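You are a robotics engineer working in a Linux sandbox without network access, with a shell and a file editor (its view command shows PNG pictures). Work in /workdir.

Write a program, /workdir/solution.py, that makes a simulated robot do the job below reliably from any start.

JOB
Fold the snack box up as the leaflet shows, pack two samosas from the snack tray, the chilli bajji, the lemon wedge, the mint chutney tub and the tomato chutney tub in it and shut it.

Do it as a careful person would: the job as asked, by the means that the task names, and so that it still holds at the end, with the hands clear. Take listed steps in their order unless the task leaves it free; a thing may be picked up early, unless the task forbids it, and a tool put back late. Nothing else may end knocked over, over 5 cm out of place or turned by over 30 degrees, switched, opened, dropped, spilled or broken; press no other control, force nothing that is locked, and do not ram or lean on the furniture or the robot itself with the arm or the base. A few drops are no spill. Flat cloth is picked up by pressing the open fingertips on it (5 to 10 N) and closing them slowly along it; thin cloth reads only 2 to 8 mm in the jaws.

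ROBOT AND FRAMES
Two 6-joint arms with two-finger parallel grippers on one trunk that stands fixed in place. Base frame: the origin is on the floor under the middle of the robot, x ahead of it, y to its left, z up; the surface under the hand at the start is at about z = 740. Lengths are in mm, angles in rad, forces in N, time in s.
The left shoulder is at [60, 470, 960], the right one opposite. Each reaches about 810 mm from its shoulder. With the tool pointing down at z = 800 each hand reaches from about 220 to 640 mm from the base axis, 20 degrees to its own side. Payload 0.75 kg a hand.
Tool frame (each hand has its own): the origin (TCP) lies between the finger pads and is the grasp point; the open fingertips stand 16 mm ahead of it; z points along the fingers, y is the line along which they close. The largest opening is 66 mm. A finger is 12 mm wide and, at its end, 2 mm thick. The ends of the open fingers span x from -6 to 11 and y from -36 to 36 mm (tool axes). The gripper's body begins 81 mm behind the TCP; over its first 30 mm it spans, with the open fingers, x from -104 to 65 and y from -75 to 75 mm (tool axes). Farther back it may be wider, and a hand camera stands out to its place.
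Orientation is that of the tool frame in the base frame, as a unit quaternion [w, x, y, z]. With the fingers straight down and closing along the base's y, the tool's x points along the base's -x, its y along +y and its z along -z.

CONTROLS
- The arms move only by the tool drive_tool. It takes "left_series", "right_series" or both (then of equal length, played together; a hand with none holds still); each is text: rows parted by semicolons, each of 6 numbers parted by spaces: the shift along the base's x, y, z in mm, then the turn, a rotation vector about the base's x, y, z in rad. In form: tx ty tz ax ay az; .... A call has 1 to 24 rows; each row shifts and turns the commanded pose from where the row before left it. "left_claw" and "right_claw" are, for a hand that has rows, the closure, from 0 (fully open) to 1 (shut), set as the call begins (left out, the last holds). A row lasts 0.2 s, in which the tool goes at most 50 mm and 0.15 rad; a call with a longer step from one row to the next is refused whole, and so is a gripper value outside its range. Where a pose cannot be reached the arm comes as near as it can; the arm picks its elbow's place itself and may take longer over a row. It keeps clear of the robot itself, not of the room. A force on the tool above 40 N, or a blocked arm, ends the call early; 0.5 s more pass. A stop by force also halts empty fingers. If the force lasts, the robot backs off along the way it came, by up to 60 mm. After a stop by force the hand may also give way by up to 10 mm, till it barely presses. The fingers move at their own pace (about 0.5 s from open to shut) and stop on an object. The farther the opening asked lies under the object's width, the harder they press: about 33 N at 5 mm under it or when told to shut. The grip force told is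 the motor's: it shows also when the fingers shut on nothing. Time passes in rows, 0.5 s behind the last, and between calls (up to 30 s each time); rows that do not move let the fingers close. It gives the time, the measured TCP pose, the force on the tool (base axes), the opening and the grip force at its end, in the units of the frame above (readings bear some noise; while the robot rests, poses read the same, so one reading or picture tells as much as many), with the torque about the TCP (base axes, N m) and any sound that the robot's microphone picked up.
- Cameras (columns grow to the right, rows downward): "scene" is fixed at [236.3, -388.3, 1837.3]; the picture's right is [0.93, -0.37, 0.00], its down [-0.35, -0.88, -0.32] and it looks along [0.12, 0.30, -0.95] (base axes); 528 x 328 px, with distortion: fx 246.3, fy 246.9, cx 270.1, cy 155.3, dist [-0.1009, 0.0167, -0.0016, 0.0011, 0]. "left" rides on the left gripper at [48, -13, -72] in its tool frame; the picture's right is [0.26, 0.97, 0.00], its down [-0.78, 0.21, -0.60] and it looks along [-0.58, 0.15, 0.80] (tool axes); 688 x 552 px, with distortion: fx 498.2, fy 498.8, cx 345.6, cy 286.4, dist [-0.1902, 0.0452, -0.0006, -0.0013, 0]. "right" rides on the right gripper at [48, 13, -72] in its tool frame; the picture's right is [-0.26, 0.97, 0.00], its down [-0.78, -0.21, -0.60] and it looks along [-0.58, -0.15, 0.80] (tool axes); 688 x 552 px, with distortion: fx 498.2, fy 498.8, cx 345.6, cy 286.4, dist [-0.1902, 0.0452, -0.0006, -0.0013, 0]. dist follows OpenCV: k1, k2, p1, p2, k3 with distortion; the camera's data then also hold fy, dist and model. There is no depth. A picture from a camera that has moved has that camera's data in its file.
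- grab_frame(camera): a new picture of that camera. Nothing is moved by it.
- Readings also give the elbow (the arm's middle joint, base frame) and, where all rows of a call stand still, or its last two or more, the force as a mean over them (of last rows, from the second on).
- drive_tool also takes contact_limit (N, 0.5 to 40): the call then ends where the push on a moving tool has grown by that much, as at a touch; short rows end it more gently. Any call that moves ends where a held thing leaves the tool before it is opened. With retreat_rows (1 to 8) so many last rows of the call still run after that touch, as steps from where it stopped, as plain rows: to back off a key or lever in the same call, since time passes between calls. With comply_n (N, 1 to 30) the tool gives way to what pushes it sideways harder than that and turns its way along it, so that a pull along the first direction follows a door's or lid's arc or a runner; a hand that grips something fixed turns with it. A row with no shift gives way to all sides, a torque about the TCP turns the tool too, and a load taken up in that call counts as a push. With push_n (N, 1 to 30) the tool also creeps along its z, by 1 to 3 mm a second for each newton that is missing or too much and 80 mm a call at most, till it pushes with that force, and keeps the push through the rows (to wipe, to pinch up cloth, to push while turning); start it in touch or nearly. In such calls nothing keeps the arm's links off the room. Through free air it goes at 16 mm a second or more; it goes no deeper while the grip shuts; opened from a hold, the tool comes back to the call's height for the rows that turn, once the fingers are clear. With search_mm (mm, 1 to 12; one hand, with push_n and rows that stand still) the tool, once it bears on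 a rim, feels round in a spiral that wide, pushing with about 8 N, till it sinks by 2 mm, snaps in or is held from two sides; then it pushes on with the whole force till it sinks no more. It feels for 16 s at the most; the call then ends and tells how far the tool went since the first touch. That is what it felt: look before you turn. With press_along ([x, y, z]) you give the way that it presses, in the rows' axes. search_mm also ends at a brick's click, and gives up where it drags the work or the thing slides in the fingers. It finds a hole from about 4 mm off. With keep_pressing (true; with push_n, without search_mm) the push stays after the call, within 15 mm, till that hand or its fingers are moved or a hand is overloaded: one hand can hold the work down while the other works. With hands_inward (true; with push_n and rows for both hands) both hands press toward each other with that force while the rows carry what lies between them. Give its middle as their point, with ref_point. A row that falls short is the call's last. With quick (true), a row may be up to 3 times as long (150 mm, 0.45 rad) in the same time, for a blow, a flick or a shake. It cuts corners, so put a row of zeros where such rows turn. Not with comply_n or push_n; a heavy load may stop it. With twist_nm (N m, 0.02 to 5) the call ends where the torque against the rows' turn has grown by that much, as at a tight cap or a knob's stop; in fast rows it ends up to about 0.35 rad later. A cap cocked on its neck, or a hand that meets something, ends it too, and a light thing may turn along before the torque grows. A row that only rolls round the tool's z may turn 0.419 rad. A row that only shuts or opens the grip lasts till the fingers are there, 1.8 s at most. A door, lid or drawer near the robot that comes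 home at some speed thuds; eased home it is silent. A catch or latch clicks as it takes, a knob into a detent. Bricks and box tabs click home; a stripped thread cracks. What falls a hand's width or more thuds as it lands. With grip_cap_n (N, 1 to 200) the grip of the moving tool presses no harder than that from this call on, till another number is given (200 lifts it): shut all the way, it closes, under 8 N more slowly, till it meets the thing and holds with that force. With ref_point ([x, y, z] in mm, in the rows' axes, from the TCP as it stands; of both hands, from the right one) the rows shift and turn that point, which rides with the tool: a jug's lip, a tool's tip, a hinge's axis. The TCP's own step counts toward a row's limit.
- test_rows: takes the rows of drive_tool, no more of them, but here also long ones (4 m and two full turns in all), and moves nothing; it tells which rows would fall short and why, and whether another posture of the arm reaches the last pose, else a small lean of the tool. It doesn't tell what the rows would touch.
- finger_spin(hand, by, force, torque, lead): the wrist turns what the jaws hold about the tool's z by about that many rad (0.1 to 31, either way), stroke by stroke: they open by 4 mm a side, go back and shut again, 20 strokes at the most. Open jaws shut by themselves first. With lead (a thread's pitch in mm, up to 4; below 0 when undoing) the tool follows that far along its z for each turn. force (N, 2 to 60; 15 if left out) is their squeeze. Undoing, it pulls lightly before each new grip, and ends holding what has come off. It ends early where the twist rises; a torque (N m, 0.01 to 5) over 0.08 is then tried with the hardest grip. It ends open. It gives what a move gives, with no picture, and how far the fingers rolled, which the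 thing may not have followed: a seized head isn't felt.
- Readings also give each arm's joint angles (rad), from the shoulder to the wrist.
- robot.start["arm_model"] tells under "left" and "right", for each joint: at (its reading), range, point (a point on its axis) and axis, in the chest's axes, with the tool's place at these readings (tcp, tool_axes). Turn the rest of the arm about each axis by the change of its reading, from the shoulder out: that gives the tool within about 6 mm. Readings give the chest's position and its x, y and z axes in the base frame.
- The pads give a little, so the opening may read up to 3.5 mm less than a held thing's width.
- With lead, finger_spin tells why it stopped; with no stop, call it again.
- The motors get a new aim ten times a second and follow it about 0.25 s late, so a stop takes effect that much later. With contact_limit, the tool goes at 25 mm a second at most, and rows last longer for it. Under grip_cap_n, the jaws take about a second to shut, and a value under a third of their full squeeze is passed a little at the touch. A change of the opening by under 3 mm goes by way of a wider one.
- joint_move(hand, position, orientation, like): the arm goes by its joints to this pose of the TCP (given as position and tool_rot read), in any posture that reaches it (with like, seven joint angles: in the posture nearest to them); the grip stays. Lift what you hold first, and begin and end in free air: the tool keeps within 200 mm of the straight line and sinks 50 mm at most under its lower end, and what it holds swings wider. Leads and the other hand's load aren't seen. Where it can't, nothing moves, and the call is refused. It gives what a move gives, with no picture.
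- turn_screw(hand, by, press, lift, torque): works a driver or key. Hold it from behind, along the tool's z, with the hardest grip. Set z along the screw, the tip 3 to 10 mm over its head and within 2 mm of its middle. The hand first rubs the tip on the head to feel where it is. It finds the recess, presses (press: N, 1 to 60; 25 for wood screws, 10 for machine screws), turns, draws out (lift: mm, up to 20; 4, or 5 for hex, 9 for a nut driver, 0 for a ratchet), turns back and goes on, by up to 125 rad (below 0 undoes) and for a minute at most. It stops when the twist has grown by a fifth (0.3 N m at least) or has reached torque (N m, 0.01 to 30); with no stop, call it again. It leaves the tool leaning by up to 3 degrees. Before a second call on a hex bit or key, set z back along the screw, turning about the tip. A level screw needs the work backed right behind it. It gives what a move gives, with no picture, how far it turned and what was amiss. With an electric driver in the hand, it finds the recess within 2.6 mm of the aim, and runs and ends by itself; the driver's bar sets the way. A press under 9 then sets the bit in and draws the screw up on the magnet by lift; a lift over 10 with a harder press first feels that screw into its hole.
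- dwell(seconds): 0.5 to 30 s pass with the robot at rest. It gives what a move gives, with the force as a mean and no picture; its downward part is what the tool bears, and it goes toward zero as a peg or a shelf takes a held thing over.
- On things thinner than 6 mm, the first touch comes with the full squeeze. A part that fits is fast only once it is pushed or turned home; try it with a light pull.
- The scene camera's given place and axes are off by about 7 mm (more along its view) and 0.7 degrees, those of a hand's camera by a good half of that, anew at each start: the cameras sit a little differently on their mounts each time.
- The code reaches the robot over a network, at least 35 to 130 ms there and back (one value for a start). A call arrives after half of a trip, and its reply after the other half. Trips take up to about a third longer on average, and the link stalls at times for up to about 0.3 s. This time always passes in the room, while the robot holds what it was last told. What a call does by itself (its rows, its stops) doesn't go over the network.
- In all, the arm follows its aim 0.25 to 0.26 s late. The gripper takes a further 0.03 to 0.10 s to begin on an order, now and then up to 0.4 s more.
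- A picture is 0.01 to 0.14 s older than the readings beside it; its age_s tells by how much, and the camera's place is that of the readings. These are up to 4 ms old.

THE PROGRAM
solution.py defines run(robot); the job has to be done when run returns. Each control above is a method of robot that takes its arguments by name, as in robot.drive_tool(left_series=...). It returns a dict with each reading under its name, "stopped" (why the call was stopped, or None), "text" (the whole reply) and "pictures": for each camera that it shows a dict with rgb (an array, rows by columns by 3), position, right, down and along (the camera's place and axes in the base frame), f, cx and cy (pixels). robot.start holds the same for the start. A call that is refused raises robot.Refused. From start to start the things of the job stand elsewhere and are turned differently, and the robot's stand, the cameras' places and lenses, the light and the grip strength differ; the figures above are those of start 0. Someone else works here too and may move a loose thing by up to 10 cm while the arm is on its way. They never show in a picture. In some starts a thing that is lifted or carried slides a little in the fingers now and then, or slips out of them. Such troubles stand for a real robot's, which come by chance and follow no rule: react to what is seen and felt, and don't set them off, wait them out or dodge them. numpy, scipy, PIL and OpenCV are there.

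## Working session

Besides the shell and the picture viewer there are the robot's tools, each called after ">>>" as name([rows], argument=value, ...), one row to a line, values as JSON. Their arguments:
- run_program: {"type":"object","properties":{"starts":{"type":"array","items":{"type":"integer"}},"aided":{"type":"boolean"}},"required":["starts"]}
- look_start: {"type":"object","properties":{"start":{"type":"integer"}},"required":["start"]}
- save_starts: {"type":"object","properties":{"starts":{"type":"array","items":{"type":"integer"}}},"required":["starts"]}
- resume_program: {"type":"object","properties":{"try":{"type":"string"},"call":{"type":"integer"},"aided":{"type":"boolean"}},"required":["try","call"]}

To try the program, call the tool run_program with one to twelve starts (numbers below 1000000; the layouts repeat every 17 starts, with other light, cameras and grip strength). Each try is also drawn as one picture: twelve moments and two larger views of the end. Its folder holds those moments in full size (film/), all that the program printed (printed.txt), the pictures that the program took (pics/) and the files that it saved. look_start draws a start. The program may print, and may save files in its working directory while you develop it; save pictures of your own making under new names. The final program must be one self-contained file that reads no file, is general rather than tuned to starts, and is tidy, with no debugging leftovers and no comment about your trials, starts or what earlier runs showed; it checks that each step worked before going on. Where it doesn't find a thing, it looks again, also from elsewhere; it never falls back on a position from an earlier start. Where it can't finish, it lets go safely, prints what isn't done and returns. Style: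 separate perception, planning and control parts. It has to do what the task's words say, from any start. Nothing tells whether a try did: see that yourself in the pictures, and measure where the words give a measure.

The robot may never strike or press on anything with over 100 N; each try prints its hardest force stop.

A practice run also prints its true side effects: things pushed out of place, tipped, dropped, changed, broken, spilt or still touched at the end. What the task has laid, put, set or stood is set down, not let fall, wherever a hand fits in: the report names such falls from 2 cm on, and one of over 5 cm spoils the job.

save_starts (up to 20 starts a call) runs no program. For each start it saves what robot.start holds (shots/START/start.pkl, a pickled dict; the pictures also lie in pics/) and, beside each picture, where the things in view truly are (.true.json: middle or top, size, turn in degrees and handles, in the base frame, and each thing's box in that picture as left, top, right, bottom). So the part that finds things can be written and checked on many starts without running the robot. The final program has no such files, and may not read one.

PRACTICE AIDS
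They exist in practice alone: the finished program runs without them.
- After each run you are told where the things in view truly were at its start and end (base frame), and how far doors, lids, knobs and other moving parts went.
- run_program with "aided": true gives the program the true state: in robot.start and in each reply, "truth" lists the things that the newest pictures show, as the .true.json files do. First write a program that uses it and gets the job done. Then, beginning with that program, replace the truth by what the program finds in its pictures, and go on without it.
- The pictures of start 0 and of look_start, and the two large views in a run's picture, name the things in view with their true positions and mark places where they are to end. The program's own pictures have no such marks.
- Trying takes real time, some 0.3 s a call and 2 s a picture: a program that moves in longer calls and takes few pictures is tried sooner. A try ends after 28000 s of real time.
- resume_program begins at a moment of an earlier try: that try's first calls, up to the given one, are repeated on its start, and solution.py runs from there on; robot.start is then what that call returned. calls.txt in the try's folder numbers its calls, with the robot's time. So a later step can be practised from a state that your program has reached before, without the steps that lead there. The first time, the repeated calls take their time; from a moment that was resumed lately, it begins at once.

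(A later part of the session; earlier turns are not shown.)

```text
truly, at the end (base frame, mm): snack box middle [390.0, 24.0, 741.0], turned -179.0 degrees; samosa middle [528.0, 332.0, 762.0], turned 45.0 degrees; snack box inside top [390.0, 22.0, 743.0], turned -179.0 degrees; samosa middle [499.0, 393.0, 762.0], turned 105.0 degrees; chilli bajji middle [405.0, 432.0, 756.0], turned 135.0 degrees; lemon wedge middle [442.0, 476.0, 755.0], turned 145.0 degrees; mint chutney tub middle [418.0, -469.0, 755.0], turned 57.0 degrees; tomato chutney tub middle [658.0, -376.0, 755.0], turned -22.0 degrees; snack box lid flap middle [397.0, -261.0, 907.0], turned to -7.1 degrees (shut 90.0, open 0.0); snack box right lid wing middle [306.0, -170.0, 849.0], turned to 101.8 degrees (shut 90.0, open 0.0); snack box lid middle [395.0, -178.0, 834.0], turned to 3.8 degrees (shut 90.0, open 0.0); snack tray middle [472.0, 407.0, 746.0], turned 45.0 degrees; snack box left lid wing middle [490.0, -166.0, 849.0], turned to 78.9 degrees (shut 90.0, open 0.0); snack box wall top middle [388.0, 117.0, 790.0], turned to 89.7 degrees (shut 90.0, open 0.0); snack box front wall middle [388.0, 120.0, 766.0], turned to 89.4 degrees (shut 90.0, open 0.0); snack box inner wall middle [388.0, 113.0, 766.0], turned to 89.4 degrees (shut 90.0, open 0.0)
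truly, parts that move: snack box right front ear turns from 90 (shut) to 0 (open) degrees: -0 at the start, -8.9 to 149.5 on the way, 89.6 at the end; snack box inner wall turns from 90 (shut) to 0 (open) degrees: 0 at the start, 0 to 109.7 on the way, 89.4 at the end; snack box wall top turns from 90 (shut) to 0 (open) degrees: -0 at the start, -0 to 98.2 on the way, 89.7 at the end; snack box front wall turns from 90 (shut) to 0 (open) degrees: -0 at the start, -0 to 90.6 on the way, 89.4 at the end; snack box lid flap turns from 90 (shut) to 0 (open) degrees: 0 at the start, -18.9 to 2.2 on the way, -7.1 at the end; snack box right side turns from 90 (shut) to 0 (open) degrees: 0 at the start, 0 to 144 on the way, 90.5 at the end; snack box left front ear turns from 90 (shut) to 0 (open) degrees: -0 at the start, -7.7 to 148 on the way, 89.6 at the end; snack box right lid wing turns from 90 (shut) to 0 (open) degrees: 0 at the start, 0 to 170.6 on the way, 101.8 at the end

start 12: the program ran to its end; ended at 1437 s after 613 calls; force stops 0; side effects: none; picture: runs/060_start12/film.png
truly, at the start (base frame, mm): snack box middle [392.0, -49.0, 741.0], turned 179.0 degrees; samosa middle [465.0, 308.0, 762.0], turned -105.0 degrees; snack box inside top [391.0, -51.0, 743.0], turned 179.0 degrees; samosa middle [520.0, 270.0, 762.0], turned -45.0 degrees; chilli bajji middle [621.0, 283.0, 756.0], turned -15.0 degrees; lemon wedge middle [611.0, 227.0, 755.0], turned -5.0 degrees; mint chutney tub middle [535.0, -433.0, 755.0], turned -118.0 degrees; tomato chutney tub middle [483.0, -553.0, 755.0], turned -14.0 degrees; snack box right back ear middle [269.0, -167.0, 741.0], turned to 0.0 degrees (shut 90.0, open 0.0); snack box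 back wall middle [390.0, -170.0, 741.0], turned to -0.0 degrees (shut 90.0, open 0.0); snack box right side middle [271.0, -47.0, 741.0], turned to 0.0 degrees (shut 90.0, open 0.0); snack box right lid wing middle [277.0, -287.0, 741.0], turned to 0.0 degrees (shut 90.0, open 0.0); snack box lid middle [388.0, -285.0, 741.0], turned to 0.0 degrees (shut 90.0, open 0.0); snack box left back ear middle [510.0, -171.0, 741.0], turned to 0.0 degrees (shut 90.0, open 0.0); snack box left side middle [512.0, -51.0, 741.0], turned to 0.0 degrees (shut 90.0, open 0.0); snack box right front ear middle [273.0, 75.0, 741.0], turned to -0.0 degrees (shut 90.0, open 0.0)
truly, at the end (base frame, mm): snack box middle [383.0, 13.0, 741.0], turned 179.0 degrees; samosa middle [465.0, 308.0, 762.0], turned -105.0 degrees; snack box inside top [383.0, 12.0, 743.0], turned 179.0 degrees; samosa middle [520.0, 270.0, 762.0], turned -45.0 degrees; chilli bajji middle [621.0, 283.0, 756.0], turned -15.0 degrees; lemon wedge middle [611.0, 227.0, 755.0], turned -5.0 degrees; mint chutney tub middle [535.0, -433.0, 755.0], turned -118.0 degrees; tomato chutney tub middle [483.0, -553.0, 755.0], turned -14.0 degrees; snack box lid flap middle [380.0, -276.0, 902.0], turned to -7.3 degrees (shut 90.0, open 0.0); snack box right lid wing middle [285.0, -180.0, 847.0], turned to 78.0 degrees (shut 90.0, open 0.0); snack box lid middle [381.0, -190.0, 831.0], turned to 2.1 degrees (shut 90.0, open 0.0); snack box left lid wing middle [491.0, -194.0, 834.0], turned to 0.6 degrees (shut 90.0, open 0.0); snack box wall top middle [384.0, 107.0, 790.0], turned to 89.1 degrees (shut 90.0, open 0.0); snack tray middle [551.0, 272.0, 746.0], turned -105.0 degrees; snack box front wall middle [384.0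, 110.0, 766.0], turned to 89.4 degrees (shut 90.0, open 0.0); snack box inner wall middle [384.0, 103.0, 766.0], turned to 90.0 degrees (shut 90.0, open 0.0)
truly, parts that move: snack box right back ear turns from 90 (shut) to 0 (open) degrees: 0 at the start, -27.7 to 150.1 on the way, 88.6 at the end; snack box back wall turns from 90 (shut) to 0 (open) degrees: -0 at the start, -1.4 to 90.5 on the way, 38.6 at the end; snack box right side turns from 90 (shut) to 0 (open) degrees: 0 at the start, 0 to 146.1 on the way, 91.2 at the end; snack box right lid wing turns from 90 (shut) to 0 (open) degrees: 0 at the start, -0.7 to 137 on the way, 78 at the end; snack box lid turns from 90 (shut) to 0 (open) degrees: 0 at the start, -1 to 14.6 on the way, 2.1 at the end; snack box left back ear turns from 90 (shut) to 0 (open) degrees: 0 at the start, -9.7 to 148.5 on the way, 87.7 at the end; snack box left side turns from 90 (shut) to 0 (open) degrees: 0 at the start, 0 to 139.2 on the way, 91.2 at the end; snack box right front ear turns from 90 (shut) to 0 (open) degrees: -0 at the start, -26.1 to 149.7 on the way, 89.6 at the end

start 13: the program ran to its end; ended at 1318 s after 570 calls; force stops 0; side effects: none; picture: runs/060_start13/film.png
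truly, at the start (base frame, mm): snack box middle [438.0, -32.0, 741.0], turned 169.0 degrees; samosa middle [488.0, 349.0, 762.0], turned 163.0 degrees; snack box inside top [437.0, -34.0, 743.0], turned 169.0 degrees; samosa middle [555.0, 342.0, 762.0], turned 103.0 degrees; chilli bajji middle [405.0, 290.0, 756.0], turned -167.0 degrees; lemon wedge middle [387.0, 345.0, 755.0], turned -157.0 degrees; mint chutney tub middle [566.0, -440.0, 755.0], turned -9.0 degrees; tomato chutney tub middle [422.0, -486.0, 755.0], turned 140.0 degrees; snack box back wall middle [415.0, -151.0, 741.0], turned to -0.0 degrees (shut 90.0, open 0.0); snack box right back ear middle [297.0, -128.0, 741.0], turned to 0.0 degrees (shut 90.0, open 0.0); snack box lid middle [393.0, -264.0, 741.0], turned to 0.0 degrees (shut 90.0, open 0.0); snack box right side middle [319.0, -10.0, 741.0], turned to 0.0 degrees (shut 90.0, open 0.0); snack box left back ear middle [533.0, -173.0, 741.0], turned to 0.0 degrees (shut 90.0, open 0.0); snack box right lid wing middle [283.0, -247.0, 741.0], turned to 0.0 degrees (shut 90.0, open 0.0); snack box left side middle [556.0, -55.0, 741.0], turned to 0.0 degrees (shut 90.0, open 0.0); snack box left lid wing middle [501.0, -289.0, 741.0], turned to 0.0 degrees (shut 90.0, open 0.0)
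truly, at the end (base frame, mm): snack box middle [389.0, 13.0, 741.0], turned 179.0 degrees; samosa middle [488.0, 349.0, 762.0], turned 163.0 degrees; snack box inside top [389.0, 11.0, 743.0], turned 179.0 degrees; samosa middle [555.0, 342.0, 762.0], turned 103.0 degrees; chilli bajji middle [405.0, 290.0, 756.0], turned -167.0 degrees; lemon wedge middle [387.0, 345.0, 755.0], turned -157.0 degrees; mint chutney tub middle [566.0, -440.0, 755.0], turned -9.0 degrees; tomato chutney tub middle [422.0, -486.0, 755.0], turned 140.0 degrees; snack box lid flap middle [382.0, -272.0, 907.0], turned to -8.1 degrees (shut 90.0, open 0.0); snack box right lid wing middle [288.0, -177.0, 848.0], turned to 78.3 degrees (shut 90.0, open 0.0); snack box lid middle [384.0, -189.0, 832.0], turned to 7.8 degrees (shut 90.0, open 0.0); snack tray middle [462.0, 334.0, 746.0], turned 103.0 degrees; snack box left lid wing middle [494.0, -195.0, 835.0], turned to 0.7 degrees (shut 90.0, open 0.0); snack box wall top middle [391.0, 106.0, 790.0], turned to 89.8 degrees (shut 90.0, open 0.0); snack box front wall middle [392.0, 109.0, 766.0], turned to 89.4 degrees (shut 90.0, open 0.0); snack box inner wall middle [391.0, 102.0, 766.0], turned to 89.4 degrees (shut 90.0, open 0.0)
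truly, parts that move: snack box back wall turns from 90 (shut) to 0 (open) degrees: -0 at the start, -2.1 to 84.7 on the way, 35.6 at the end; snack box right back ear turns from 90 (shut) to 0 (open) degrees: 0 at the start, -20.1 to 150.1 on the way, 88.5 at the end; snack box lid turns from 90 (shut) to 0 (open) degrees: 0 at the start, -1 to 25.1 on the way, 7.8 at the end; snack box right side turns from 90 (shut) to 0 (open) degrees: 0 at the start, 0 to 143.3 on the way, 90.5 at the end; snack box left back ear turns from 90 (shut) to 0 (open) degrees: 0 at the start, -7 to 149.8 on the way, 88.3 at the end; snack box right lid wing turns from 90 (shut) to 0 (open) degrees: 0 at the start, 0 to 137.5 on the way, 78.3 at the end; snack box left side turns from 90 (shut) to 0 (open) degrees: 0 at the start, 0 to 137.9 on the way, 91.2 at the end; snack box left lid wing turns from 90 (shut) to 0 (open) degrees: 0 at the start, 0 to 1.3 on the way, 0.7 at the end
```

```bash
cd /workdir; for k in 0 1 2 4 5 6 7 9 10 11 12 13; do echo "--- $k"; grep -e TROUBLE -e GAVE -e CRASH -e END runs/060_start$k/dbg.txt | cut -c1-150; grep STEP runs/060_start$k/dbg.txt | awk '{printf "%s%s ", $4,$1}'; echo; done
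```

```text
--- 0
[573] ==== END wall 1682 cpu 34
0[0] 1[17] 2[25] 3[109] 4[128] 5[168] 6[206] 7[296] 8[303] 9[343] 10[369] 11[429] 12[447] 13[465] 14[482] 15[498] 16[517] 17[534] 
--- 1
[340] TROUBLE the wing+ stands at only 75 degrees
[364] TROUBLE the wing+ stands at only 78 degrees
[388] TROUBLE the wing+ stands at only 79 degrees
[412] TROUBLE the wing+ stands at only 79 degrees
[416] GAVE UP the wing+ stands at only 79 degrees
0[0] 1[17] 2[25] 3[76] 4[95] 5[137] 6[161] 7[230] 8[237] 9[291] 10[317] 
--- 2
[321] TROUBLE the wing+ stands at only 78 degrees
[345] TROUBLE the wing+ stands at only 77 degrees
[369] TROUBLE the wing+ stands at only 78 degrees
[393] TROUBLE the wing+ stands at only 79 degrees
[397] GAVE UP the wing+ stands at only 79 degrees
0[0] 1[17] 2[27] 3[78] 4[97] 5[137] 6[161] 7[225] 8[231] 9[271] 10[297] 
--- 4
[304] TROUBLE the wing+ stands at only 81 degrees
[350] TROUBLE the wing- stands at only 82 degrees
[374] TROUBLE the wing- stands at only 82 degrees
[443] TROUBLE the samosa is not between the jaws
[469] TROUBLE the samosa is not between the jaws
[492] TROUBLE the samosa is not between the jaws
[511] TROUBLE found no way to move the samosa
[516] GAVE UP found no way to move the samosa
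0[0] 1[17] 2[27] 3[78] 4[97] 5[137] 6[161] 7[206] 8[215] 9[255] 10[281] 11[416] 12[434] 
--- 5
[253] TROUBLE the front stands at only 54 degrees
[386] TROUBLE the wing- stands at only 77 degrees
[409] TROUBLE an arm was held up (stopped in row 1 (right hand): the held thing left the tool; the commanded pose is now the measured one)
[547] TROUBLE the tomato chutney tub is not between the jaws
[616] ==== END wall 1794 cpu 41
0[0] 1[17] 2[67] 3[134] 4[153] 5[193] 6[217] 7[268] 8[277] 9[317] 10[343] 11[454] 12[471] 13[488] 14[503] 15[521] 16[539] 17[577] 
--- 6
[254] TROUBLE the front stands at only 70 degrees
[381] TROUBLE the wing+ stands at only 79 degrees
[405] TROUBLE the wing+ stands at only 79 degrees
[429] TROUBLE the wing+ stands at only 79 degrees
[453] TROUBLE the wing+ stands at only 79 degrees
[457] GAVE UP the wing+ stands at only 79 degrees
0[0] 1[17] 2[43] 3[110] 4[129] 5[169] 6[193] 7[269] 8[275] 9[332] 10[358] 
--- 7
[387] TROUBLE the wing+ stands at only 79 degrees
[411] TROUBLE the wing+ stands at only 80 degrees
[435] TROUBLE the wing+ stands at only 78 degrees
[459] TROUBLE the wing+ stands at only 79 degrees
[463] GAVE UP the wing+ stands at only 79 degrees
0[0] 1[17] 2[38] 3[105] 4[124] 5[164] 6[188] 7[277] 8[284] 9[338] 10[364] 
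--- 9
[176] TROUBLE an arm was held up (stopped in row 3 (left hand): the force on the tool passed its limit at 47 N (the readings are from after the stop);
[204] TROUBLE an arm was held up (stopped in row 3 (left hand): the force on the tool passed its limit at 50 N (the readings are from after the stop);
[222] TROUBLE found no way to take hold of the box
[232] TROUBLE found no way to take hold of the box
[232] GAVE UP found no way to take hold of the box
0[0] 1[17] 2[25] 3[76] 4[95] 5[149] 
--- 10
[278] TROUBLE an arm was held up (out of reach)
[301] TROUBLE an arm was held up (out of reach)
[340] TROUBLE the wing+ stands at only 78 degrees
[364] TROUBLE the wing+ stands at only 78 degrees
[368] GAVE UP the wing+ stands at only 78 degrees
0[0] 1[17] 2[25] 3[61] 4[80] 5[120] 6[144] 7[185] 8[191] 9[245] 10[271] 
--- 11
[331] TROUBLE the wing+ stands at only 80 degrees
[355] TROUBLE the wing+ stands at only 79 degrees
[401] TROUBLE the wing- stands at only 82 degrees
[425] TROUBLE the wing- stands at only 79 degrees
[429] GAVE UP the wing- stands at only 79 degrees
0[0] 1[17] 2[25] 3[76] 4[95] 5[135] 6[159] 7[219] 8[228] 9[282] 10[308] 
--- 12
[95] TROUBLE the box does not look as expected
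[131] TROUBLE the side+ stands at only 15 degrees
[221] TROUBLE the top stands at only 10 degrees
[319] TROUBLE the front stands at only 47 degrees
[537] TROUBLE the wing+ stands at only 83 degrees
[561] TROUBLE the wing+ stands at only 81 degrees
[585] TROUBLE the wing+ stands at only 80 degrees
[609] TROUBLE the wing+ stands at only 81 degrees
[613] GAVE UP the wing+ stands at only 81 degrees
0[0] 1[17] 2[39] 3[90] 4[157] 5[197] 6[228] 7[426] 8[434] 9[488] 10[514] 
--- 13
[266] TROUBLE the front stands at only 56 degrees
[325] TROUBLE an arm was held up (stopped in row 1 (left hand): the held thing left the tool; the commanded pose is now the measured one)
[494] TROUBLE the wing+ stands at only 81 degrees
[518] TROUBLE the wing+ stands at only 81 degrees
[542] TROUBLE the wing+ stands at only 81 degrees
[566] TROUBLE the wing+ stands at only 80 degrees
[570] GAVE UP the wing+ stands at only 80 degrees
0[0] 1[17] 2[38] 3[89] 4[108] 5[148] 6[172] 7[382] 8[391] 9[445] 10[471] 
```

```bash
cd /workdir; cat src/g_job.py
```

```text
# ======================================================================================
# The job
# ======================================================================================

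# Hand poses for calibration, from the blank's floor: ahead, aside, height; heading, lean, roll.
CALIBRATION = [(-90, 170, 960, 20, 0, 0), (-40, 130, 850, 50, 20, 40), (-20, 130, 835, 60, 35, -50),
               (-110, 200, 850, -10, 10, -30)]
# Places on the table that are looked over, one after another, for a thing that is missing.
LOOKOUTS = [vec(x, side * y, TABLE_Z) for x, y in
            [(460, 430), (640, 380), (320, 440), (520, 580), (700, 520), (540, 200), (300, 220), (420, 30)]
            for side in (1, -1)]
TRIES = 4
GRIP_ON_FOOD = 8.0              # N
DOUBLED = 12.3                  # the jaws read less than this on the finished front wall


def trace(*words):
    pass


def in_degrees(**angles):
    return {name: rad(angle) for name, angle in angles.items()}


class Worker:
    """Getting about, looking and holding: what all steps of the job are made of."""

    def __init__(self, robot):
        self.robot = robot
        self.world = World(robot.start["pictures"]["scene"])
        self.rig = Rig(robot, self.world)
        self.arms = self.rig.arms
        self.left, self.right = self.arms["left"], self.arms["right"]
        self.plan = PackPlanner(self.rig)
        self.states = [{}]              # how the creases being worked on may stand after a mishap
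        self.lost_at = []               # where to look first for a thing that has gone missing

    # ---- getting about ---------------------------------------------------------------

    def travel(self, arm, T, opening=None):
        stations = self.plan.route(arm, T, arm.opening if opening is None else opening)
        self.rig.play(arm.through(stations, claw=opening))
        arm.learn()

    def park(self, *arms):
        for arm in arms:
            T = frame(leaning(0.0), (320, -400 * SIDE[arm.hand], 1000))
            if np.linalg.norm(arm.target()[:3, 3] - T[:3, 3]) > 30:
                self.travel(arm, T)

    def let_go(self, arm, opening=None, distance=40):
        """Ease off, open the jaws if asked, and draw back along the fingers."""
        T = arm.target()
        arm.follow([T])
        if opening is not None:
            arm.grip(opening)
        arm.follow([drawn_back(T, distance)], 90)
        self.world.jostle()

    # ---- looking at the box ----------------------------------------------------------

    def overlook(self):
        return View("scene", self.robot.grab_frame(camera="scene")["pictures"]["scene"])

    def look(self, arm, states=({},)):
        view = arm.look()
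        sighting = self.world.see_box(view, states)
        trace("look", view, sighting)
        return sighting

    def inspect(self, arm, point, states=({},), height=240):
        """Look at a point of the box from the hand's own side."""
        point = apply(self.world.box(), point)
        self.travel(arm, self.plan.view(arm.hand, point, SIDE[arm.hand] * np.pi / 2, height), OPEN)
        if self.look(arm, states).fails():
            raise Trouble("the box does not look as expected")

    def find_box_again(self):
        """Find the box anew, wherever it has gone, and see how its creases stand."""
        world, scene = self.world, self.overlook()
        _, place = find_box(world, scene, yaw_of(world.box()) + rad(np.arange(-45, 46, 3)))
        shift, turn = step_between(world.box(), place)
        if np.linalg.norm(shift) > 16 or abs(turn[2]) > rad(5):
            world.put_box(place, [8, 8, 0.04])
        world.loosen("box", [4, 4, 0.02])
        for arm, x in ((self.left, 40), (self.right, -110)):
            self.inspect(arm, vec(x * self.plan.near(), 0, 10), self.states, 300)
            self.park(arm)
        self.states = [{}]

    # ---- looking for things ----------------------------------------------------------

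    def hand_for(self, point):
        return self.left if point[1] > self.world.box()[1, 3] - 60 else self.right

    def note_things(self, view, whole=0.75):
        """Bring the list of things up to date from a picture; gives those that it shows."""
        plan, to_camera = self.plan, inverse(self.world.camera(view))
        found = [thing for thing in find_things(self.world, view)
                 if thing.whole >= whole and plan.on_free_table(thing.place())]
        old = [thing for thing in plan.things if all(thing.distance(new) > 28 for new in found)]
        old.sort(key=lambda thing: bool(view.lens.shows(apply(to_camera, thing.cloud())).all())
                 and not plan.in_box(thing))
        plan.things = [thing for name, number in NUMBER.items()
                       for thing in [t for t in found + old if t.name == name][:number]]
        trace("things", view, found)
        return found

    def look_over(self, point, height=320):
        arm = self.hand_for(point)
        self.park(self.arms[OTHER[arm.hand]])
        self.travel(arm, self.plan.view(arm.hand, point, bearing_of(arm.hand, point), height), OPEN)
        view = arm.look()
        self.note_things(view)
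        return view

    def look_for_missing(self, first=()):
        for point in [*first, *LOOKOUTS]:
            if len(self.plan.things) == sum(NUMBER.values()):
                return
            with suppress(Trouble):
                self.look_over(point)
        if len(self.plan.things) < sum(NUMBER.values()):
            raise Trouble("not all the things to pack can be seen")

    # ---- holding and moving the box --------------------------------------------------

    def press_on(self, arm, T, force):
        self.travel(arm, shifted(T, 25 * EZ), 0)
        arm.follow([T, T], 60, push=[np.zeros(3), force])
        trace("hold", arm)

    def hold(self, arm, spots, avoid, force=-20 * EZ, height=CARD):
        """Press shut fingers on one of some spots of the card, off the other hand's way."""
        self.press_on(arm, self.plan.press(arm.hand, spots, avoid, height=height), force)

    def expect_card(self, arm, what):
        trace("pinch", arm)
        if not 0.8 < arm.opening < 4.5:
            raise Trouble("the %s is not between the jaws" % what)

    def take_wall(self, arm, T):
        self.travel(arm, drawn_back(T, 45), 26)
        arm.follow([T], 70)
        arm.grip(0)
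        self.expect_card(arm, "side wall")

    def box_moved(self, place):
        self.world.put_box(place, [6, 6, 0.04])
        for arm, x in ((self.left, 40), (self.right, -110)):
            self.inspect(arm, vec(x * self.plan.near(), 0, 10), height=280)
            self.park(arm)

    def drag_blank(self, place):
        """Slide the flat blank to a place under two fingertips."""
        move = place @ inverse(self.world.box())
        ends = [[(50, 0), (30, 0)], [(-250, 0), (-210, 0)]][::self.plan.near()]
        starts = {}
        for arm, spots in zip((self.left, self.right), ends):
            starts[arm] = self.plan.press(arm.hand, spots, move=move)
            self.press_on(arm, starts[arm], -6 * EZ)
        self.rig.play(*(arm.along([T, move @ T], 45, -6 * EZ + 2.5 * unit(step_between(T, move @ T)[0]))
                        for arm, T in starts.items()))
        for arm in starts:
            trace("dragged", arm)
            self.let_go(arm)
        self.park(self.right)
        self.box_moved(place)

    def slide_box(self, place):
        """Take the box to a place by its near wall."""
        move = place @ inverse(self.world.box())
        first, T = self.plan.wall_pinch("right", (-60, -40, -20, 0), 22, move=move)
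        self.take_wall(self.right, first)
        self.right.follow([shifted(T, 4 * EZ), shifted(move @ T, 4 * EZ), move @ T], 45)
        self.let_go(self.right, 26, 45)
        self.park(self.right)
        self.box_moved(place)

    def make_room(self, choose, bring):
        """Get the box to a place that suits the next step, after taking the tubs out of its way."""
        for _ in range(3):
            place, needed = choose()
            staying = np.allclose(place, self.world.box())
            for name in (MINT, TOMATO):
                tub = next(thing for thing in self.plan.things if thing.name == name)
                if closest(needed[:, :2], tub.cloud()[:, :2]) < (3 if staying else 8):
                    self.move_thing(tub, list(self.plan.places_aside(tub, needed)))
                    self.park(self.left, self.right)
            if staying:
                return
            trace("bring", place[:2, 3], np.degrees(yaw_of(place)))
            bring(place)

    # ---- moving things ---------------------------------------------------------------

    def home_in(self, arm, thing, places):
        """Look at a thing from close above until the grasp is sure; gives it and where it leads."""
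        grasp, foot = self.plan.choose_grasp(arm.hand, thing, places)
        for _ in range(4):
            self.travel(arm, grasp.eyeing(), OPEN)
            alike = [t for t in self.note_things(arm.look(), 0.55) if t.name == thing.name
                     and t.distance(thing) < 130 and not self.plan.in_box(t)]
            if not alike:
                self.plan.things = [t for t in self.plan.things if t is not thing]
                self.lost_at = [thing.place()]
                raise Trouble("the %s is not where it was" % thing.name)
            thing = min(alike, key=thing.distance)
            grasp, foot = self.plan.choose_grasp(arm.hand, thing, places, grasp.pose)
            shift, turn = step_between(arm.target(), grasp.eyeing())
            if np.linalg.norm(shift) < 20 and np.linalg.norm(turn) < 0.3:
                break
        return grasp, foot

    def set_down(self, arm, T, opening):
        arm.follow([shifted(T, 12 * EZ)], 80, carrying=True)
        arm.follow([T], 25, -1.5 * EZ, carrying=True)
        trace("down", arm)
        arm.grip(opening, grip_cap_n=200)
        self.let_go(arm, distance=60)

    def move_thing(self, thing, places):
        """Pick a thing up and set it down at one of some places."""
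        arm = self.hand_for(thing.place())
        self.park(self.arms[OTHER[arm.hand]])
        grasp, foot = self.home_in(arm, thing, places)
        thing, move = grasp.thing, grasp.move_to(foot)
        path = self.plan.carry_path(arm.hand, grasp, foot)
        above = drawn_back(grasp.pose, 42)
        self.travel(arm, above, grasp.opening)
        arm.settle(above)
        arm.follow([drawn_back(grasp.pose, 8)], 50)
        arm.follow([grasp.pose], 25, -2.0 * EZ * (thing.kind.low == 0))
        arm.grip(0, grip_cap_n=GRIP_ON_FOOD)
        held, sunk = arm.opening, (arm.pose() - grasp.pose)[2, 3] * EZ
        trace("gripped", arm)
        if abs(held - thing.kind.width) > 11:
            arm.grip(grasp.opening, grip_cap_n=200)
            raise Trouble("the %s is not between the jaws" % thing.name)
        self.plan.things.remove(thing)
        try:
            arm.follow([grasp.pose, shifted(grasp.pose, 15 * EZ)], 40, carrying=True)
            arm.follow(path, 130, carrying=True)
            trace("carried", arm)
            if arm.opening < 0.6 * held:
                raise Trouble("the %s slipped out" % thing.name)
            self.set_down(arm, shifted(move @ grasp.pose, sunk), min(OPEN, held + 12))
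        except Trouble:
            self.lost_at = [arm.tip() * [1, 1, 0] + TABLE_Z * EZ, thing.place()]
            if arm.opening > 0.6 * held and arm.squeeze > 2:
                arm.follow([shifted(arm.target(), 30 * EZ), path[0]], 60)
                self.set_down(arm, grasp.pose, grasp.opening)
            arm.grip(grasp.opening, grip_cap_n=200)
            raise
        self.plan.things.append(Thing(thing.name, move @ thing.pose))
        self.look_over(foot[:3, 3], 240) if foot[2, 3] < TABLE_Z + 1 else self.look_in(arm)

    def look_in(self, arm):
        middle = self.world.box()[:3, 3]
        self.travel(arm, self.plan.view(arm.hand, middle, bearing_of(arm.hand, middle), 260), OPEN)
        view = arm.look()
        self.world.see_box(view)
        self.note_things(view)

    # ---- ways of folding -------------------------------------------------------------

    def push_over(self, arm, bite, start, kept):
        """Push a side wall far over, let the crease set, and come away."""
        self.states = [{bite.name: angle} for angle in rad([15, 40, 62, 85])]
        poses, forces = self.plan.push_stroke(bite, start, SIDE_PUSH, kept)
        arm.follow(poses[:1], 60, forces[0], OPEN)
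        arm.follow(poses, 30, forces)
        trace("pushed", arm)
        self.rig.wait(12)
        poses, forces = self.plan.push_stroke(bite, SIDE_PUSH, rad(55), rad(70))
        arm.follow(poses, 40, np.array(forces) * np.linspace(1, 0, len(forces))[:, None])
        arm.follow([shifted(arm.target(), 60 * EZ)], 80)
        self.world.assume(bite.name, rad(85), rad(6))

    def twist(self, arm, bite, deepest, seconds):
        """Pinch a small flap and turn it well past where it is to stay."""
        name, kept = bite.name, kept_angle(deepest)
        poses = self.plan.twist_stroke(bite, self.world.angle(name), deepest)
        self.states = [{name: angle} for angle in (0, kept / 2, kept)]
        self.travel(arm, drawn_back(poses[0], 35), 28)
        arm.follow(poses[:1], 70)
        arm.grip(0)
        self.expect_card(arm, name.strip("+-"))
        arm.follow(poses, 120)
        self.expect_card(arm, name.strip("+-"))
        self.rig.wait(seconds)
        arm.follow(self.plan.twist_stroke(bite, deepest, kept), 120)
        self.let_go(arm, 24, 35)
        self.world.assume(name, kept, rad(5))
        self.states = [{}]

    def squeeze(self, arm, name):
        """Press a wing nearly flat on the lid, so that it stays turned in a little more than upright."""
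        plan = self.plan
        flip = plan.either_way_round(arm.hand, lambda f: plan.squeeze_stroke(name, f)[0], "squeeze a wing")
        poses, forces = plan.squeeze_stroke(name, flip)
        self.travel(arm, drawn_back(poses[0], 45), SQUEEZE_OPENING)
        arm.follow(poses, 50, forces)
        trace("over", arm, "snap")
        arm.grip(9.5)
        self.rig.wait(8)
        trace("squeezed", arm, "snap")
        self.let_go(arm, OPEN, 45)
        self.states = [{name: rad(99)}, {name: rad(78)}]

    def get_under(self, arm, bite, rows, helper, pinches, lift, force):
        """Put a fingertip under the blank's end while the other hand lifts the box by its wall."""
        self.travel(arm, self.plan.before_edge(bite, rows, 20, 35), OPEN)
        self.look(arm)
        arm.follow([self.plan.before_edge(bite, rows, 16, 2)])
        arm.learn()
        self.take_wall(helper, pinches[0])
        helper.follow([shifted(pinches[0], lift * EZ)], 50)
        arm.follow([self.plan.before_edge(bite, rows, 0, 1)], 40)
        trace("under", arm)
        helper.follow([shifted(pinches[0], 3 * EZ), pinches[1], pinches[1]], 50, [0 * force, 0.2 * force, force])
        trace("hold", helper)
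< truncated lines 325-449 >
...ite, rad(70), rad(35))
        self.let_go(holder)
        self.park(holder)
        for ear in ("front ear", "back ear"):
            world.assume(ear + near[-1], rad(-3), rad(3))
        self.inspect(arm, vec(0, 40 * s, 10), self.states)
        self.park(arm)

    def sides(self):
        plan = self.plan
        for name in ("side+", "side-"):
            angle = self.world.angle(name)
            if self.stands(name, 75):
                continue
            hand, bite = plan.choose_push(name, SIDE_PUSH)
            arm, holder = self.arms[hand], self.arms[OTHER[hand]]
            away = -np.sign(bite.along * PANELS[name].axis[0])
            way = plan.push_stroke(bite, angle, SIDE_PUSH, angle)[0][::3]
            self.hold(holder, [(away * 30, 0), (away * 45, 0), (away * 65, 0)], hands_cloud(way, OPEN))
            self.inspect(arm, PANELS[name].pivot * [1, 0.7, 1])
            angle = self.world.angle(name)
            outside = plan.push_stroke(bite, angle, SIDE_PUSH, angle, 7)[0][0]
            self.travel(arm, shifted(outside, 35 * EZ), OPEN)
            arm.follow([outside], 50)
            self.push_over(arm, bite, angle, angle)
            self.let_go(holder)
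            self.park(holder)
            self.inspect(arm, PANELS[name].pivot * [1, 0.5, 1], self.states)
            self.park(arm)
            self.require(name, 75)

    # ---- ears ------------------------------------------------------------------------

    def ears(self, end, arm, holder, spots, height):
        names, deepest = [end + " ear+", end + " ear-"], TWIST
        point = PANELS[end].pivot * 1.1 + 20 * EZ
        for name in names:
            if not self.stands(name, 68):
                bite = self.plan.choose_twist(arm.hand, name, deepest)
                way = hands_cloud(self.plan.twist_stroke(bite, 0, deepest), 24)
                self.hold(holder, spots, way, -16 * EZ, height)
                self.inspect(arm, point)
                self.twist(arm, bite, deepest, 7)
                self.let_go(holder)
                self.park(holder, arm)
        self.inspect(arm, point)
        self.park(arm)
        for name in names:
            self.require(name, 68)

    def front_ears(self):
        self.make_room(self.plan.front_ears_place, self.slide_box)
        self.ears("front", self.left, self.right, [(-40, 0), (-65, 0), (-60, 45), (-60, -45)], CARD)

    def back_ears(self):
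        self.make_room(self.plan.back_place, self.slide_box)
        self.ears("back", self.right, self.left, [(91, 0), (91, 40), (91, -40)], WALL + CARD)

    # ---- the double front wall -------------------------------------------------------

    def front_wall(self):
        plan, arm, helper = self.plan, self.left, self.right
        if self.stands("top", 30):
            return
        self.make_room(plan.front_wall_place, self.slide_box)
        bite = plan.choose_edge("left", "inner", ROLL)
        way = plan.edge_stroke(bite, ROLL)[0]
        self.inspect(arm, vec(130, 0, 0))
        self.park(arm)
        self.states = [in_degrees(front=a, top=b, inner=1) for a, b in ((0, 0), (20, 0), (52, 10), (52, 48))]
        pinches = plan.wall_pinch("right", (-40, -55, -68), 20, hands_cloud(way[::2], OPEN))
        self.get_under(arm, bite, ROLL, helper, pinches, 24, plan.box_way(3, 0, -22))
        self.lift_by_edge(arm, bite, ROLL, UNROLL, 5)
        arm.follow([shifted(arm.target(), 40 * EZ)], 80)
        self.let_go(helper, 26, 45)
        self.park(helper)
        self.inspect(arm, vec(110, 0, 20), self.states)
        self.park(arm)
        self.require("top", 30)

    def hold_for_front(self, rows):
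        """Hold the floor down; gives the way round in which the left hand works on the front."""
        plan = self.plan
        flip = plan.either_way_round("left", lambda f: [plan.astride(f, *row[:4]) for row in rows],
                                     "reach the front wall")
        way = [plan.astride(flip, *row[:4]) for row in rows] + [plan.on_front_wall(f, 50) for f in (1, -1)]
        self.hold(self.right, [(-60, 0), (-75, 0)], hands_cloud(way, 52), -22 * EZ)
        self.inspect(self.left, vec(90, 0, 20), height=200)
        return flip

    def pinch_and_ease(self, arm):
        """Pinch the double wall, which brings the tabs over their slots, and ease off to let them drop."""
        for _ in range(3):
            for opening in (20, 15, 11, 7, 3, 0):
                arm.follow([arm.pose()], push=-5 * EZ * (opening < 15))
                arm.grip(opening, grip_cap_n=200)
                trace("doubled", arm)
                if arm.opening < DOUBLED and opening < 11:
                    break
            if arm.opening < 6:
                raise Trouble("the inner wall is not between the jaws")
            clicks, pose = self.rig.clicks, arm.pose()
            for opening, cap in ((0, 20), (0, 13), (0, 8), (0, 4), (arm.opening - 1, 200), (arm.opening + 2.2, 200)):
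                arm.follow([pose], 30, -12 * EZ, opening, grip_cap_n=cap)
                self.rig.wait(1.5)
                trace("eased", arm)
                if self.rig.clicks > clicks:
                    break
            arm.follow([pose], 30, -3 * EZ, 17, grip_cap_n=200)
            if self.rig.clicks > clicks:
                break
        arm.follow([arm.target()], claw=30)
        arm.follow([shifted(arm.target(), 75 * EZ)], 80)

    def inner_wall(self):
        plan, arm = self.plan, self.left
        self.states = [in_degrees(front=a, top=b, inner=c) for a, b, c in
                       ((51, 56, 8), (53, 55, 35), (53, 55, 60), (90, 78, 101))]
        if self.stands("front", 80):
            return
        rows = CATCH if self.stands("inner", 30) else TURN_DOWN
        flip = self.hold_for_front(rows)
        first = plan.astride(flip, *rows[0][:4])
        self.travel(arm, shifted(first, 32 * EZ), rows[0][2])
        arm.settle(shifted(first, 16 * EZ))
        for x, z, opening, tilt, along, down in rows:
            arm.follow([plan.astride(flip, x, z, opening, tilt)], 40, plan.box_way(along, 0, down), opening)
            trace("turn", arm, "snap")
            if arm.lag()[2] < -14:
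                raise Trouble("the jaws have not got astride the front wall")
        self.pinch_and_ease(arm)
        self.inspect(arm, vec(90, 0, 20), self.states, 200)
        self.require("front", 80)
        self.let_go(self.right)
        self.park(self.right, arm)

    def tabs(self):
        plan, arm = self.plan, self.left
        across = plan.either_way_round("left", lambda f: [plan.on_front_wall(f, 50)], "press on the front wall")
        for _ in range(3):
            self.inner_wall()
            self.travel(arm, plan.on_front_wall(across, 68), 0)
            arm.settle(plan.on_front_wall(across, 68))
            arm.follow([plan.on_front_wall(across, 51)] * 2, 30, [-3 * EZ, -27 * EZ])
            self.rig.wait(6)
            trace("latch", arm, "snap")
            self.let_go(arm)
            if self.rig.clicks >= 2:
                break
            flip = self.hold_for_front(TURN_DOWN)
            self.travel(arm, plan.astride(flip, 77, 70, 32), 32)
            arm.follow([plan.astride(flip, 77, 15, 32)], 60)
            self.pinch_and_ease(arm)
            self.inspect(arm, vec(90, 0, 20), self.states, 200)
            self.let_go(self.right)
            self.park(self.right)
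        self.park(arm)
        if self.rig.clicks < 2:
            raise Trouble("the tabs have not clicked home")
        self.world.locked = {"front", "top", "inner", "side+", "side-", "front ear+", "front ear-"}
        for name in self.world.locked:
            self.world.assume(name, rad(90), rad(1))

    # ---- the back and the lid --------------------------------------------------------

    def back_wall(self):
        plan, arm, helper = self.plan, self.right, self.left
        if self.stands("back", 25):
            return
        self.inspect(arm, vec(-290, 0, 0))
        self.park(arm)
        bite = plan.choose_edge("right", "flap", RAISE)
        avoid = np.vstack([hands_cloud(plan.edge_stroke(bite, RAISE)[0], OPEN), plan.lid_cloud(93, 13)])
        pinches = plan.wall_pinch("left", (-25, -40, -10), 20, avoid)
        self.states = [in_degrees(back=a, lid=1) for a in (0, 20, 39)]
        self.get_under(arm, bite, RAISE, helper, pinches, 35, -15 * EZ)
        self.lift_by_edge(arm, bite, RAISE, LOWER, 7)
        arm.follow([shifted(arm.target(), plan.box_way(-25, 0, 45))], 80)
        self.let_go(helper, 26, 45)
        self.park(helper)
        self.inspect(arm, vec(-200, 0, 70), self.states, 260)
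        self.park(arm)
        self.require("back", 25)

    def inspect_lid(self, arm):
        self.inspect(arm, apply(inverse(self.world.box()) @ self.world.frames()["lid"], [-260, 0, 0]),
                     self.states, 220)
        self.states = [{}]

    def wings_and_flap(self):
        plan, arm, helper = self.plan, self.right, self.left
        self.hold(helper, [(-20, 0), (0, 0)], plan.lid_cloud(60, 10), -26 * EZ)
        self.inspect_lid(arm)
        for name in ("wing+", "wing-"):
            if not self.stands(name, 60):
                self.twist(arm, plan.choose_twist("right", name, rad(140)), rad(140), 3)
            if not self.stands(name, 91):
                self.squeeze(arm, name)
                self.inspect_lid(arm)
            self.require(name, 89)
        if not self.stands("flap", 35):
            self.twist(arm, plan.choose_twist("right", "flap", rad(98)), rad(98), 2)
        self.let_go(helper, distance=60)
        self.park(helper)
        self.inspect(arm, vec(-220, 0, 90), height=260)
        self.park(arm)
        self.require("flap", 35)

    def pack(self, index):
        name, *slot = SLOTS_IN_BOX[index]
        due = [row[0] for row in SLOTS_IN_BOX[:index + 1]].count(name)
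        self.look_for_missing(self.lost_at)
        loose = [t for t in self.plan.things if t.name == name and not self.plan.in_box(t)]
        if NUMBER[name] - len(loose) < due:
            self.move_thing(min(loose, key=lambda t: t.place()[0]), list(self.plan.slots(*slot)))

    def swing_lid(self, flip):
        """Bring the lid over until its flap hangs before the front wall, and keep it there."""
        plan, arm, helper = self.plan, self.right, self.left
        poses, forces = plan.swing_stroke(flip, SWING)
        avoid = np.vstack([hands_cloud(poses, OPEN)] + [plan.lid_cloud(91, lid) for lid in (20, 30, 42)])
        pinch = plan.wall_pinch("left", (40, 35, 45, 30), 30, avoid)[0]
        self.take_wall(helper, pinch)
        helper.follow([pinch], push=-14 * EZ)
        self.travel(arm, plan.behind_lid(flip, *SWING[0][:4], 25), OPEN)
        arm.follow(poses, 70, forces)
        trace("swung", arm, "snap")
        self.let_go(helper, 22, 60)
        poses, forces = plan.swing_stroke(flip, SWING_ON)
        arm.follow(poses, 70, forces)
        arm.follow([plan.nested(flip, 66, 40)], 20, -4 * EZ, NEST)
        trace("nested", arm, "snap")
        self.world.assume("back", rad(90), rad(2))
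        self.world.assume("lid", rad(66), rad(3))
        self.world.loosen("box", [3, 3, 0.015])
        self.inspect(helper, vec(70, 0, 70), [{}, in_degrees(lid=42)], 220)
        self.require("lid", 55)

    def tuck_flap(self, flip, way):
        """Bend the flap in behind the front wall while the lid comes down on it."""
        plan, arm, helper = self.plan, self.right, self.left
        nested = arm.target()
        self.travel(helper, plan.before_flap(way, *TUCK[0][:2], 25), 0)
        trace("tuck", helper, "snap")
        for lid, flap, force in TUCK:
            self.rig.play(helper.along([plan.before_flap(way, lid, flap)], 40, plan.box_way(-force, 0, -0.3 * force)),
                          arm.along([nested], push=plan.box_way(force, 0, -2)))
            trace("tuck", helper, "snap")
        arm.follow([plan.nested(flip, 82, 32)], push=plan.box_way(5, 0, -4))
        self.rig.play(helper.along([drawn_back(helper.target(), 40)], 40), arm.along([arm.target()], push=-4 * EZ))
        helper.follow([plan.on_lid(way, 100, 100), plan.on_lid(way, 70, 85)], 80)

    def shut(self):
        plan, world, arm, helper = self.plan, self.world, self.right, self.left
        self.park(arm, helper)
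        self.inspect(helper, vec(-40, 0, 30), height=280)
        self.park(helper)
        flap = world.angle("flap")
        ajar = [dict(in_degrees(back=a, lid=b), flap=flap) for a, b in ((36, 3), (45, 20), (52, 35), (55, 50))]
        self.states = ajar + [in_degrees(back=89, lid=a, flap=b) for a, b in ((80, 90), (91, 87))]
        flip = plan.either_way_round("right", lambda f: plan.swing_stroke(f, SWING + SWING_ON)[0], "swing the lid")
        way = plan.either_way_round("left", lambda f: [plan.before_flap(f, *row[:2]) for row in TUCK], "tuck the flap in")
        if self.stands("lid", 72):
            self.travel(helper, plan.on_lid(way, 70, 120), 0)
        else:
            self.swing_lid(flip)
            self.tuck_flap(flip, way)
        helper.follow([plan.on_lid(way, 70, 52)], 40, -4 * EZ)
        self.rig.wait(15)
        trace("pressed", helper, "snap")
        self.let_go(arm)
        self.let_go(helper)
        for name in ("back", "lid", "flap", "wing+", "wing-"):
            world.assume(name, rad(90), rad(2))
        self.park(arm)
        self.inspect(helper, vec(40, 0, 45), self.states)
        self.park(helper)
        self.require("lid", 85)

    # ---- mishaps ---------------------------------------------------------------------

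    def stand_clear(self):
        """Ease off, let go of the card and take both hands away."""
        for arm in self.arms.values():
            with suppress(Trouble, self.robot.Refused):
                if arm.target()[2, 3] < TABLE_Z + 230:
                    self.let_go(arm, min(OPEN, arm.opening + 20) if arm.opening > 0.6 else None, 55)
        for arm in self.arms.values():
            with suppress(Trouble, self.robot.Refused):
                self.park(arm)

    def attempt(self, step):
        """Do a step, looking again after each mishap; gives what went wrong if it stays undone."""
        trouble = None
        for _ in range(TRIES):
            try:
                if trouble is not None and step != self.calibrate:
                    self.find_box_again()
                step()
                self.states = [{}]
                return None
            except (Trouble, self.robot.Refused) as error:
                trouble = error
                trace("TROUBLE", str(error))
                self.stand_clear()
        return trouble


def run(robot):
    job = Job(robot)
    steps = job.steps()
    for index, (_, step) in enumerate(steps):
        trouble = job.attempt(step)
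        if trouble is not None:
            print("Not done: %s. Stopped because %s." % ("; ".join(w for w, _ in steps[index:]), trouble))
            return
    job.stand_clear()
    print("The box is folded, packed and shut.")
```

```bash
cd /workdir; sed -n 322,452p src/g_job.py
```

```text
        trace("under", arm)
        helper.follow([shifted(pinches[0], 3 * EZ), pinches[1], pinches[1]], 50, [0 * force, 0.2 * force, force])
        trace("hold", helper)

    def lift_by_edge(self, arm, bite, rows, back_rows, seconds):
        poses, forces = self.plan.edge_stroke(bite, rows)
        arm.follow(poses[1:], 40, forces[1:])
        trace("lifted", arm)
        self.rig.wait(seconds)
        poses, forces = self.plan.edge_stroke(bite, back_rows)
        arm.follow(poses, 50, forces)


class Job(Worker):
    """The steps, in the leaflet's order.  Each does what is still to do of it, and checks it."""

    def steps(self):
        return [("find the blank", self.calibrate),
                ("find the things to pack", self.survey),
                ("fold the near side up", self.first_side),
                ("fold both sides up", self.sides),
                ("turn the front ears in", self.front_ears),
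                ("fold the front wall up and over", self.front_wall),
                ("turn the inner wall down", self.inner_wall),
                ("press the inner wall's tabs home", self.tabs),
                ("turn the back ears in", self.back_ears),
                ("fold the back wall up", self.back_wall),
                ("fold the lid's wings and flap in", self.wings_and_flap),
                *(("pack a " + slot[0], partial(self.pack, index)) for index, slot in enumerate(SLOTS_IN_BOX)),
                ("shut the lid", self.shut)]

    def stands(self, name, degrees):
        return self.world.angle(name) > rad(degrees)

    def require(self, name, degrees):
        if not self.stands(name, degrees):
            raise Trouble("the %s stands at only %.0f degrees" % (name, np.degrees(self.world.angle(name))))

    # ---- first look round ------------------------------------------------------------

    def fly(self, poses):
        """Take both hands, well above everything, to their poses."""
        self.rig.play(*(arm.through([self.world.readings_for(hand, poses[hand])], claw=OPEN)
                        for hand, arm in self.arms.items()))
        for arm in self.arms.values():
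            arm.learn()

    def calibrate(self):
        """Find the blank, and from it and the fingers' outlines the errors of arms and cameras."""
        world = self.world
        aside = {hand: frame(leaning(0.0), (300, -400 * SIDE[hand], 1060)) for hand in HANDS}
        self.fly(aside)
        for arm in self.arms.values():
            world.see_fingers(arm.look())
        scenes = [self.overlook(), View("scene", self.robot.start["pictures"]["scene"])]
        fit, place = find_box(world, scenes[0], rad(np.arange(0, 360, 3)))
        trace("blank", fit)
        world.put_box(place, [8, 8, 0.04])
        world.see_box(scenes[0])
        self.plan.leaflet = find_leaflet(world, scenes)
        x, y = np.clip(place[:2, 3], (390, -60), (450, 60))
        failed = 0
        for dx, dy, z, *angles in CALIBRATION:
            heading, lean, roll = rad(angles)
            self.fly({hand: frame(leaning(s * heading, lean, s * roll), (x + dx, y - s * dy, z))
                      for hand, s in SIDE.items()})
            failed += sum(self.look(arm).fails() for arm in self.arms.values())
        self.fly(aside)
        if failed > 2:
            raise Trouble("the blank cannot be made out")

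    def survey(self):
        plan = self.plan
        for arm in self.arms.values():
            self.note_things(arm.look())
        self.look_for_missing()
        food = [thing for thing in plan.things if thing.kind is not TUB]
        middle = np.mean([thing.place() for thing in food], 0)
        plan.tray = find_tray(self.world, [self.look_over(middle + shift, 340) for shift in (-40 * EY, 40 * EY)], food)
        trace("tray", plan.tray[:2, 3], np.degrees(yaw_of(plan.tray)), plan.leaflet[:2, 3])
        self.park(self.left, self.right)

    # ---- the sides -------------------------------------------------------------------

    def first_side(self):
        """With nothing to grip on the flat blank, crease its far side by lifting the near edge,
        so that this edge stays off the table; then scoop it up and bend the near wall in the jaws."""
        plan, world, s = self.plan, self.world, self.plan.near()
        near, far, bite = side_wall(s), side_wall(-s), plan.fork()
        if self.stands(near, 12):
            return
        self.make_room(plan.blank_place, self.drag_blank)
        holder, arm = (self.left, self.right)[::s]
        self.states = [{near: rad(a), far: rad(b)} for a, b in ((0, 0), (0, 15), (35, 15))]
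        self.press_on(holder, plan.prise_hold(), -24 * EZ)
        self.travel(arm, shifted(plan.prising(0, 9), 25 * EZ), OPEN)
        self.look(arm)
        arm.follow([shifted(plan.prising(0, 7), 8 * EZ), plan.prising(0, 5)], 25, [np.zeros(3), -1.5 * EZ])
        self.rig.play(arm.along([plan.prising(0, -1)], 20, plan.box_way(0, -9 * s, -2)),
                      holder.along([holder.target()], push=plan.box_way(0, 3 * s, -24)))
        poses, forces = plan.prise_stroke(0, PRISE_ANGLE)
        arm.follow(poses, 30, forces)
        trace("prised", arm)
        self.rig.wait(2)
        poses, forces = plan.prise_stroke(PRISE_ANGLE, rad(5))
        arm.follow(poses, 60, np.array(forces) * np.linspace(1, 0.6, len(forces))[:, None])
        self.rig.play(arm.along([plan.prising(rad(5), 12)], 30), holder.along([holder.target()], push=-24 * EZ))
        poses, forces = plan.scoop_stroke()
        arm.follow([shifted(poses[0], 12 * EZ)], 60)
        arm.learn()
        trace("edge", arm, "snap")
        arm.follow(poses[:2], 30, forces[:2])
        arm.follow(poses[2:], 60, forces[2:])
        for opening in (OPEN, 40, bite.opening - 1):
            poses, forces = plan.fork_stroke(max(opening, bite.opening))
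            arm.follow(poses[:1], 50, forces[0], opening)
        trace("forked", arm, "snap")
        self.let_go(holder, distance=50)
        self.park(holder)
        arm.follow(poses[1:], 60, forces[1:])
        trace("bent", arm)
        world.put_box(plan.after_fork(), [4, 4, 0.03])
        world.assume(far, rad(15), rad(2))
        self.inspect(holder, vec(30, 0, 0), [{near: rad(69)}, {near: 0}])
        self.require(near, 50)
        way = plan.push_stroke(bite, rad(70), SIDE_PUSH, 0)[0][::3]
        self.hold(holder, [(60, -30 * s), (75, -50 * s)], hands_cloud(way, OPEN))
        self.push_over(arm, bite, rad(70), rad(35))
        self.let_go(holder)
        self.park(holder)
        for ear in ("front ear", "back ear"):
```

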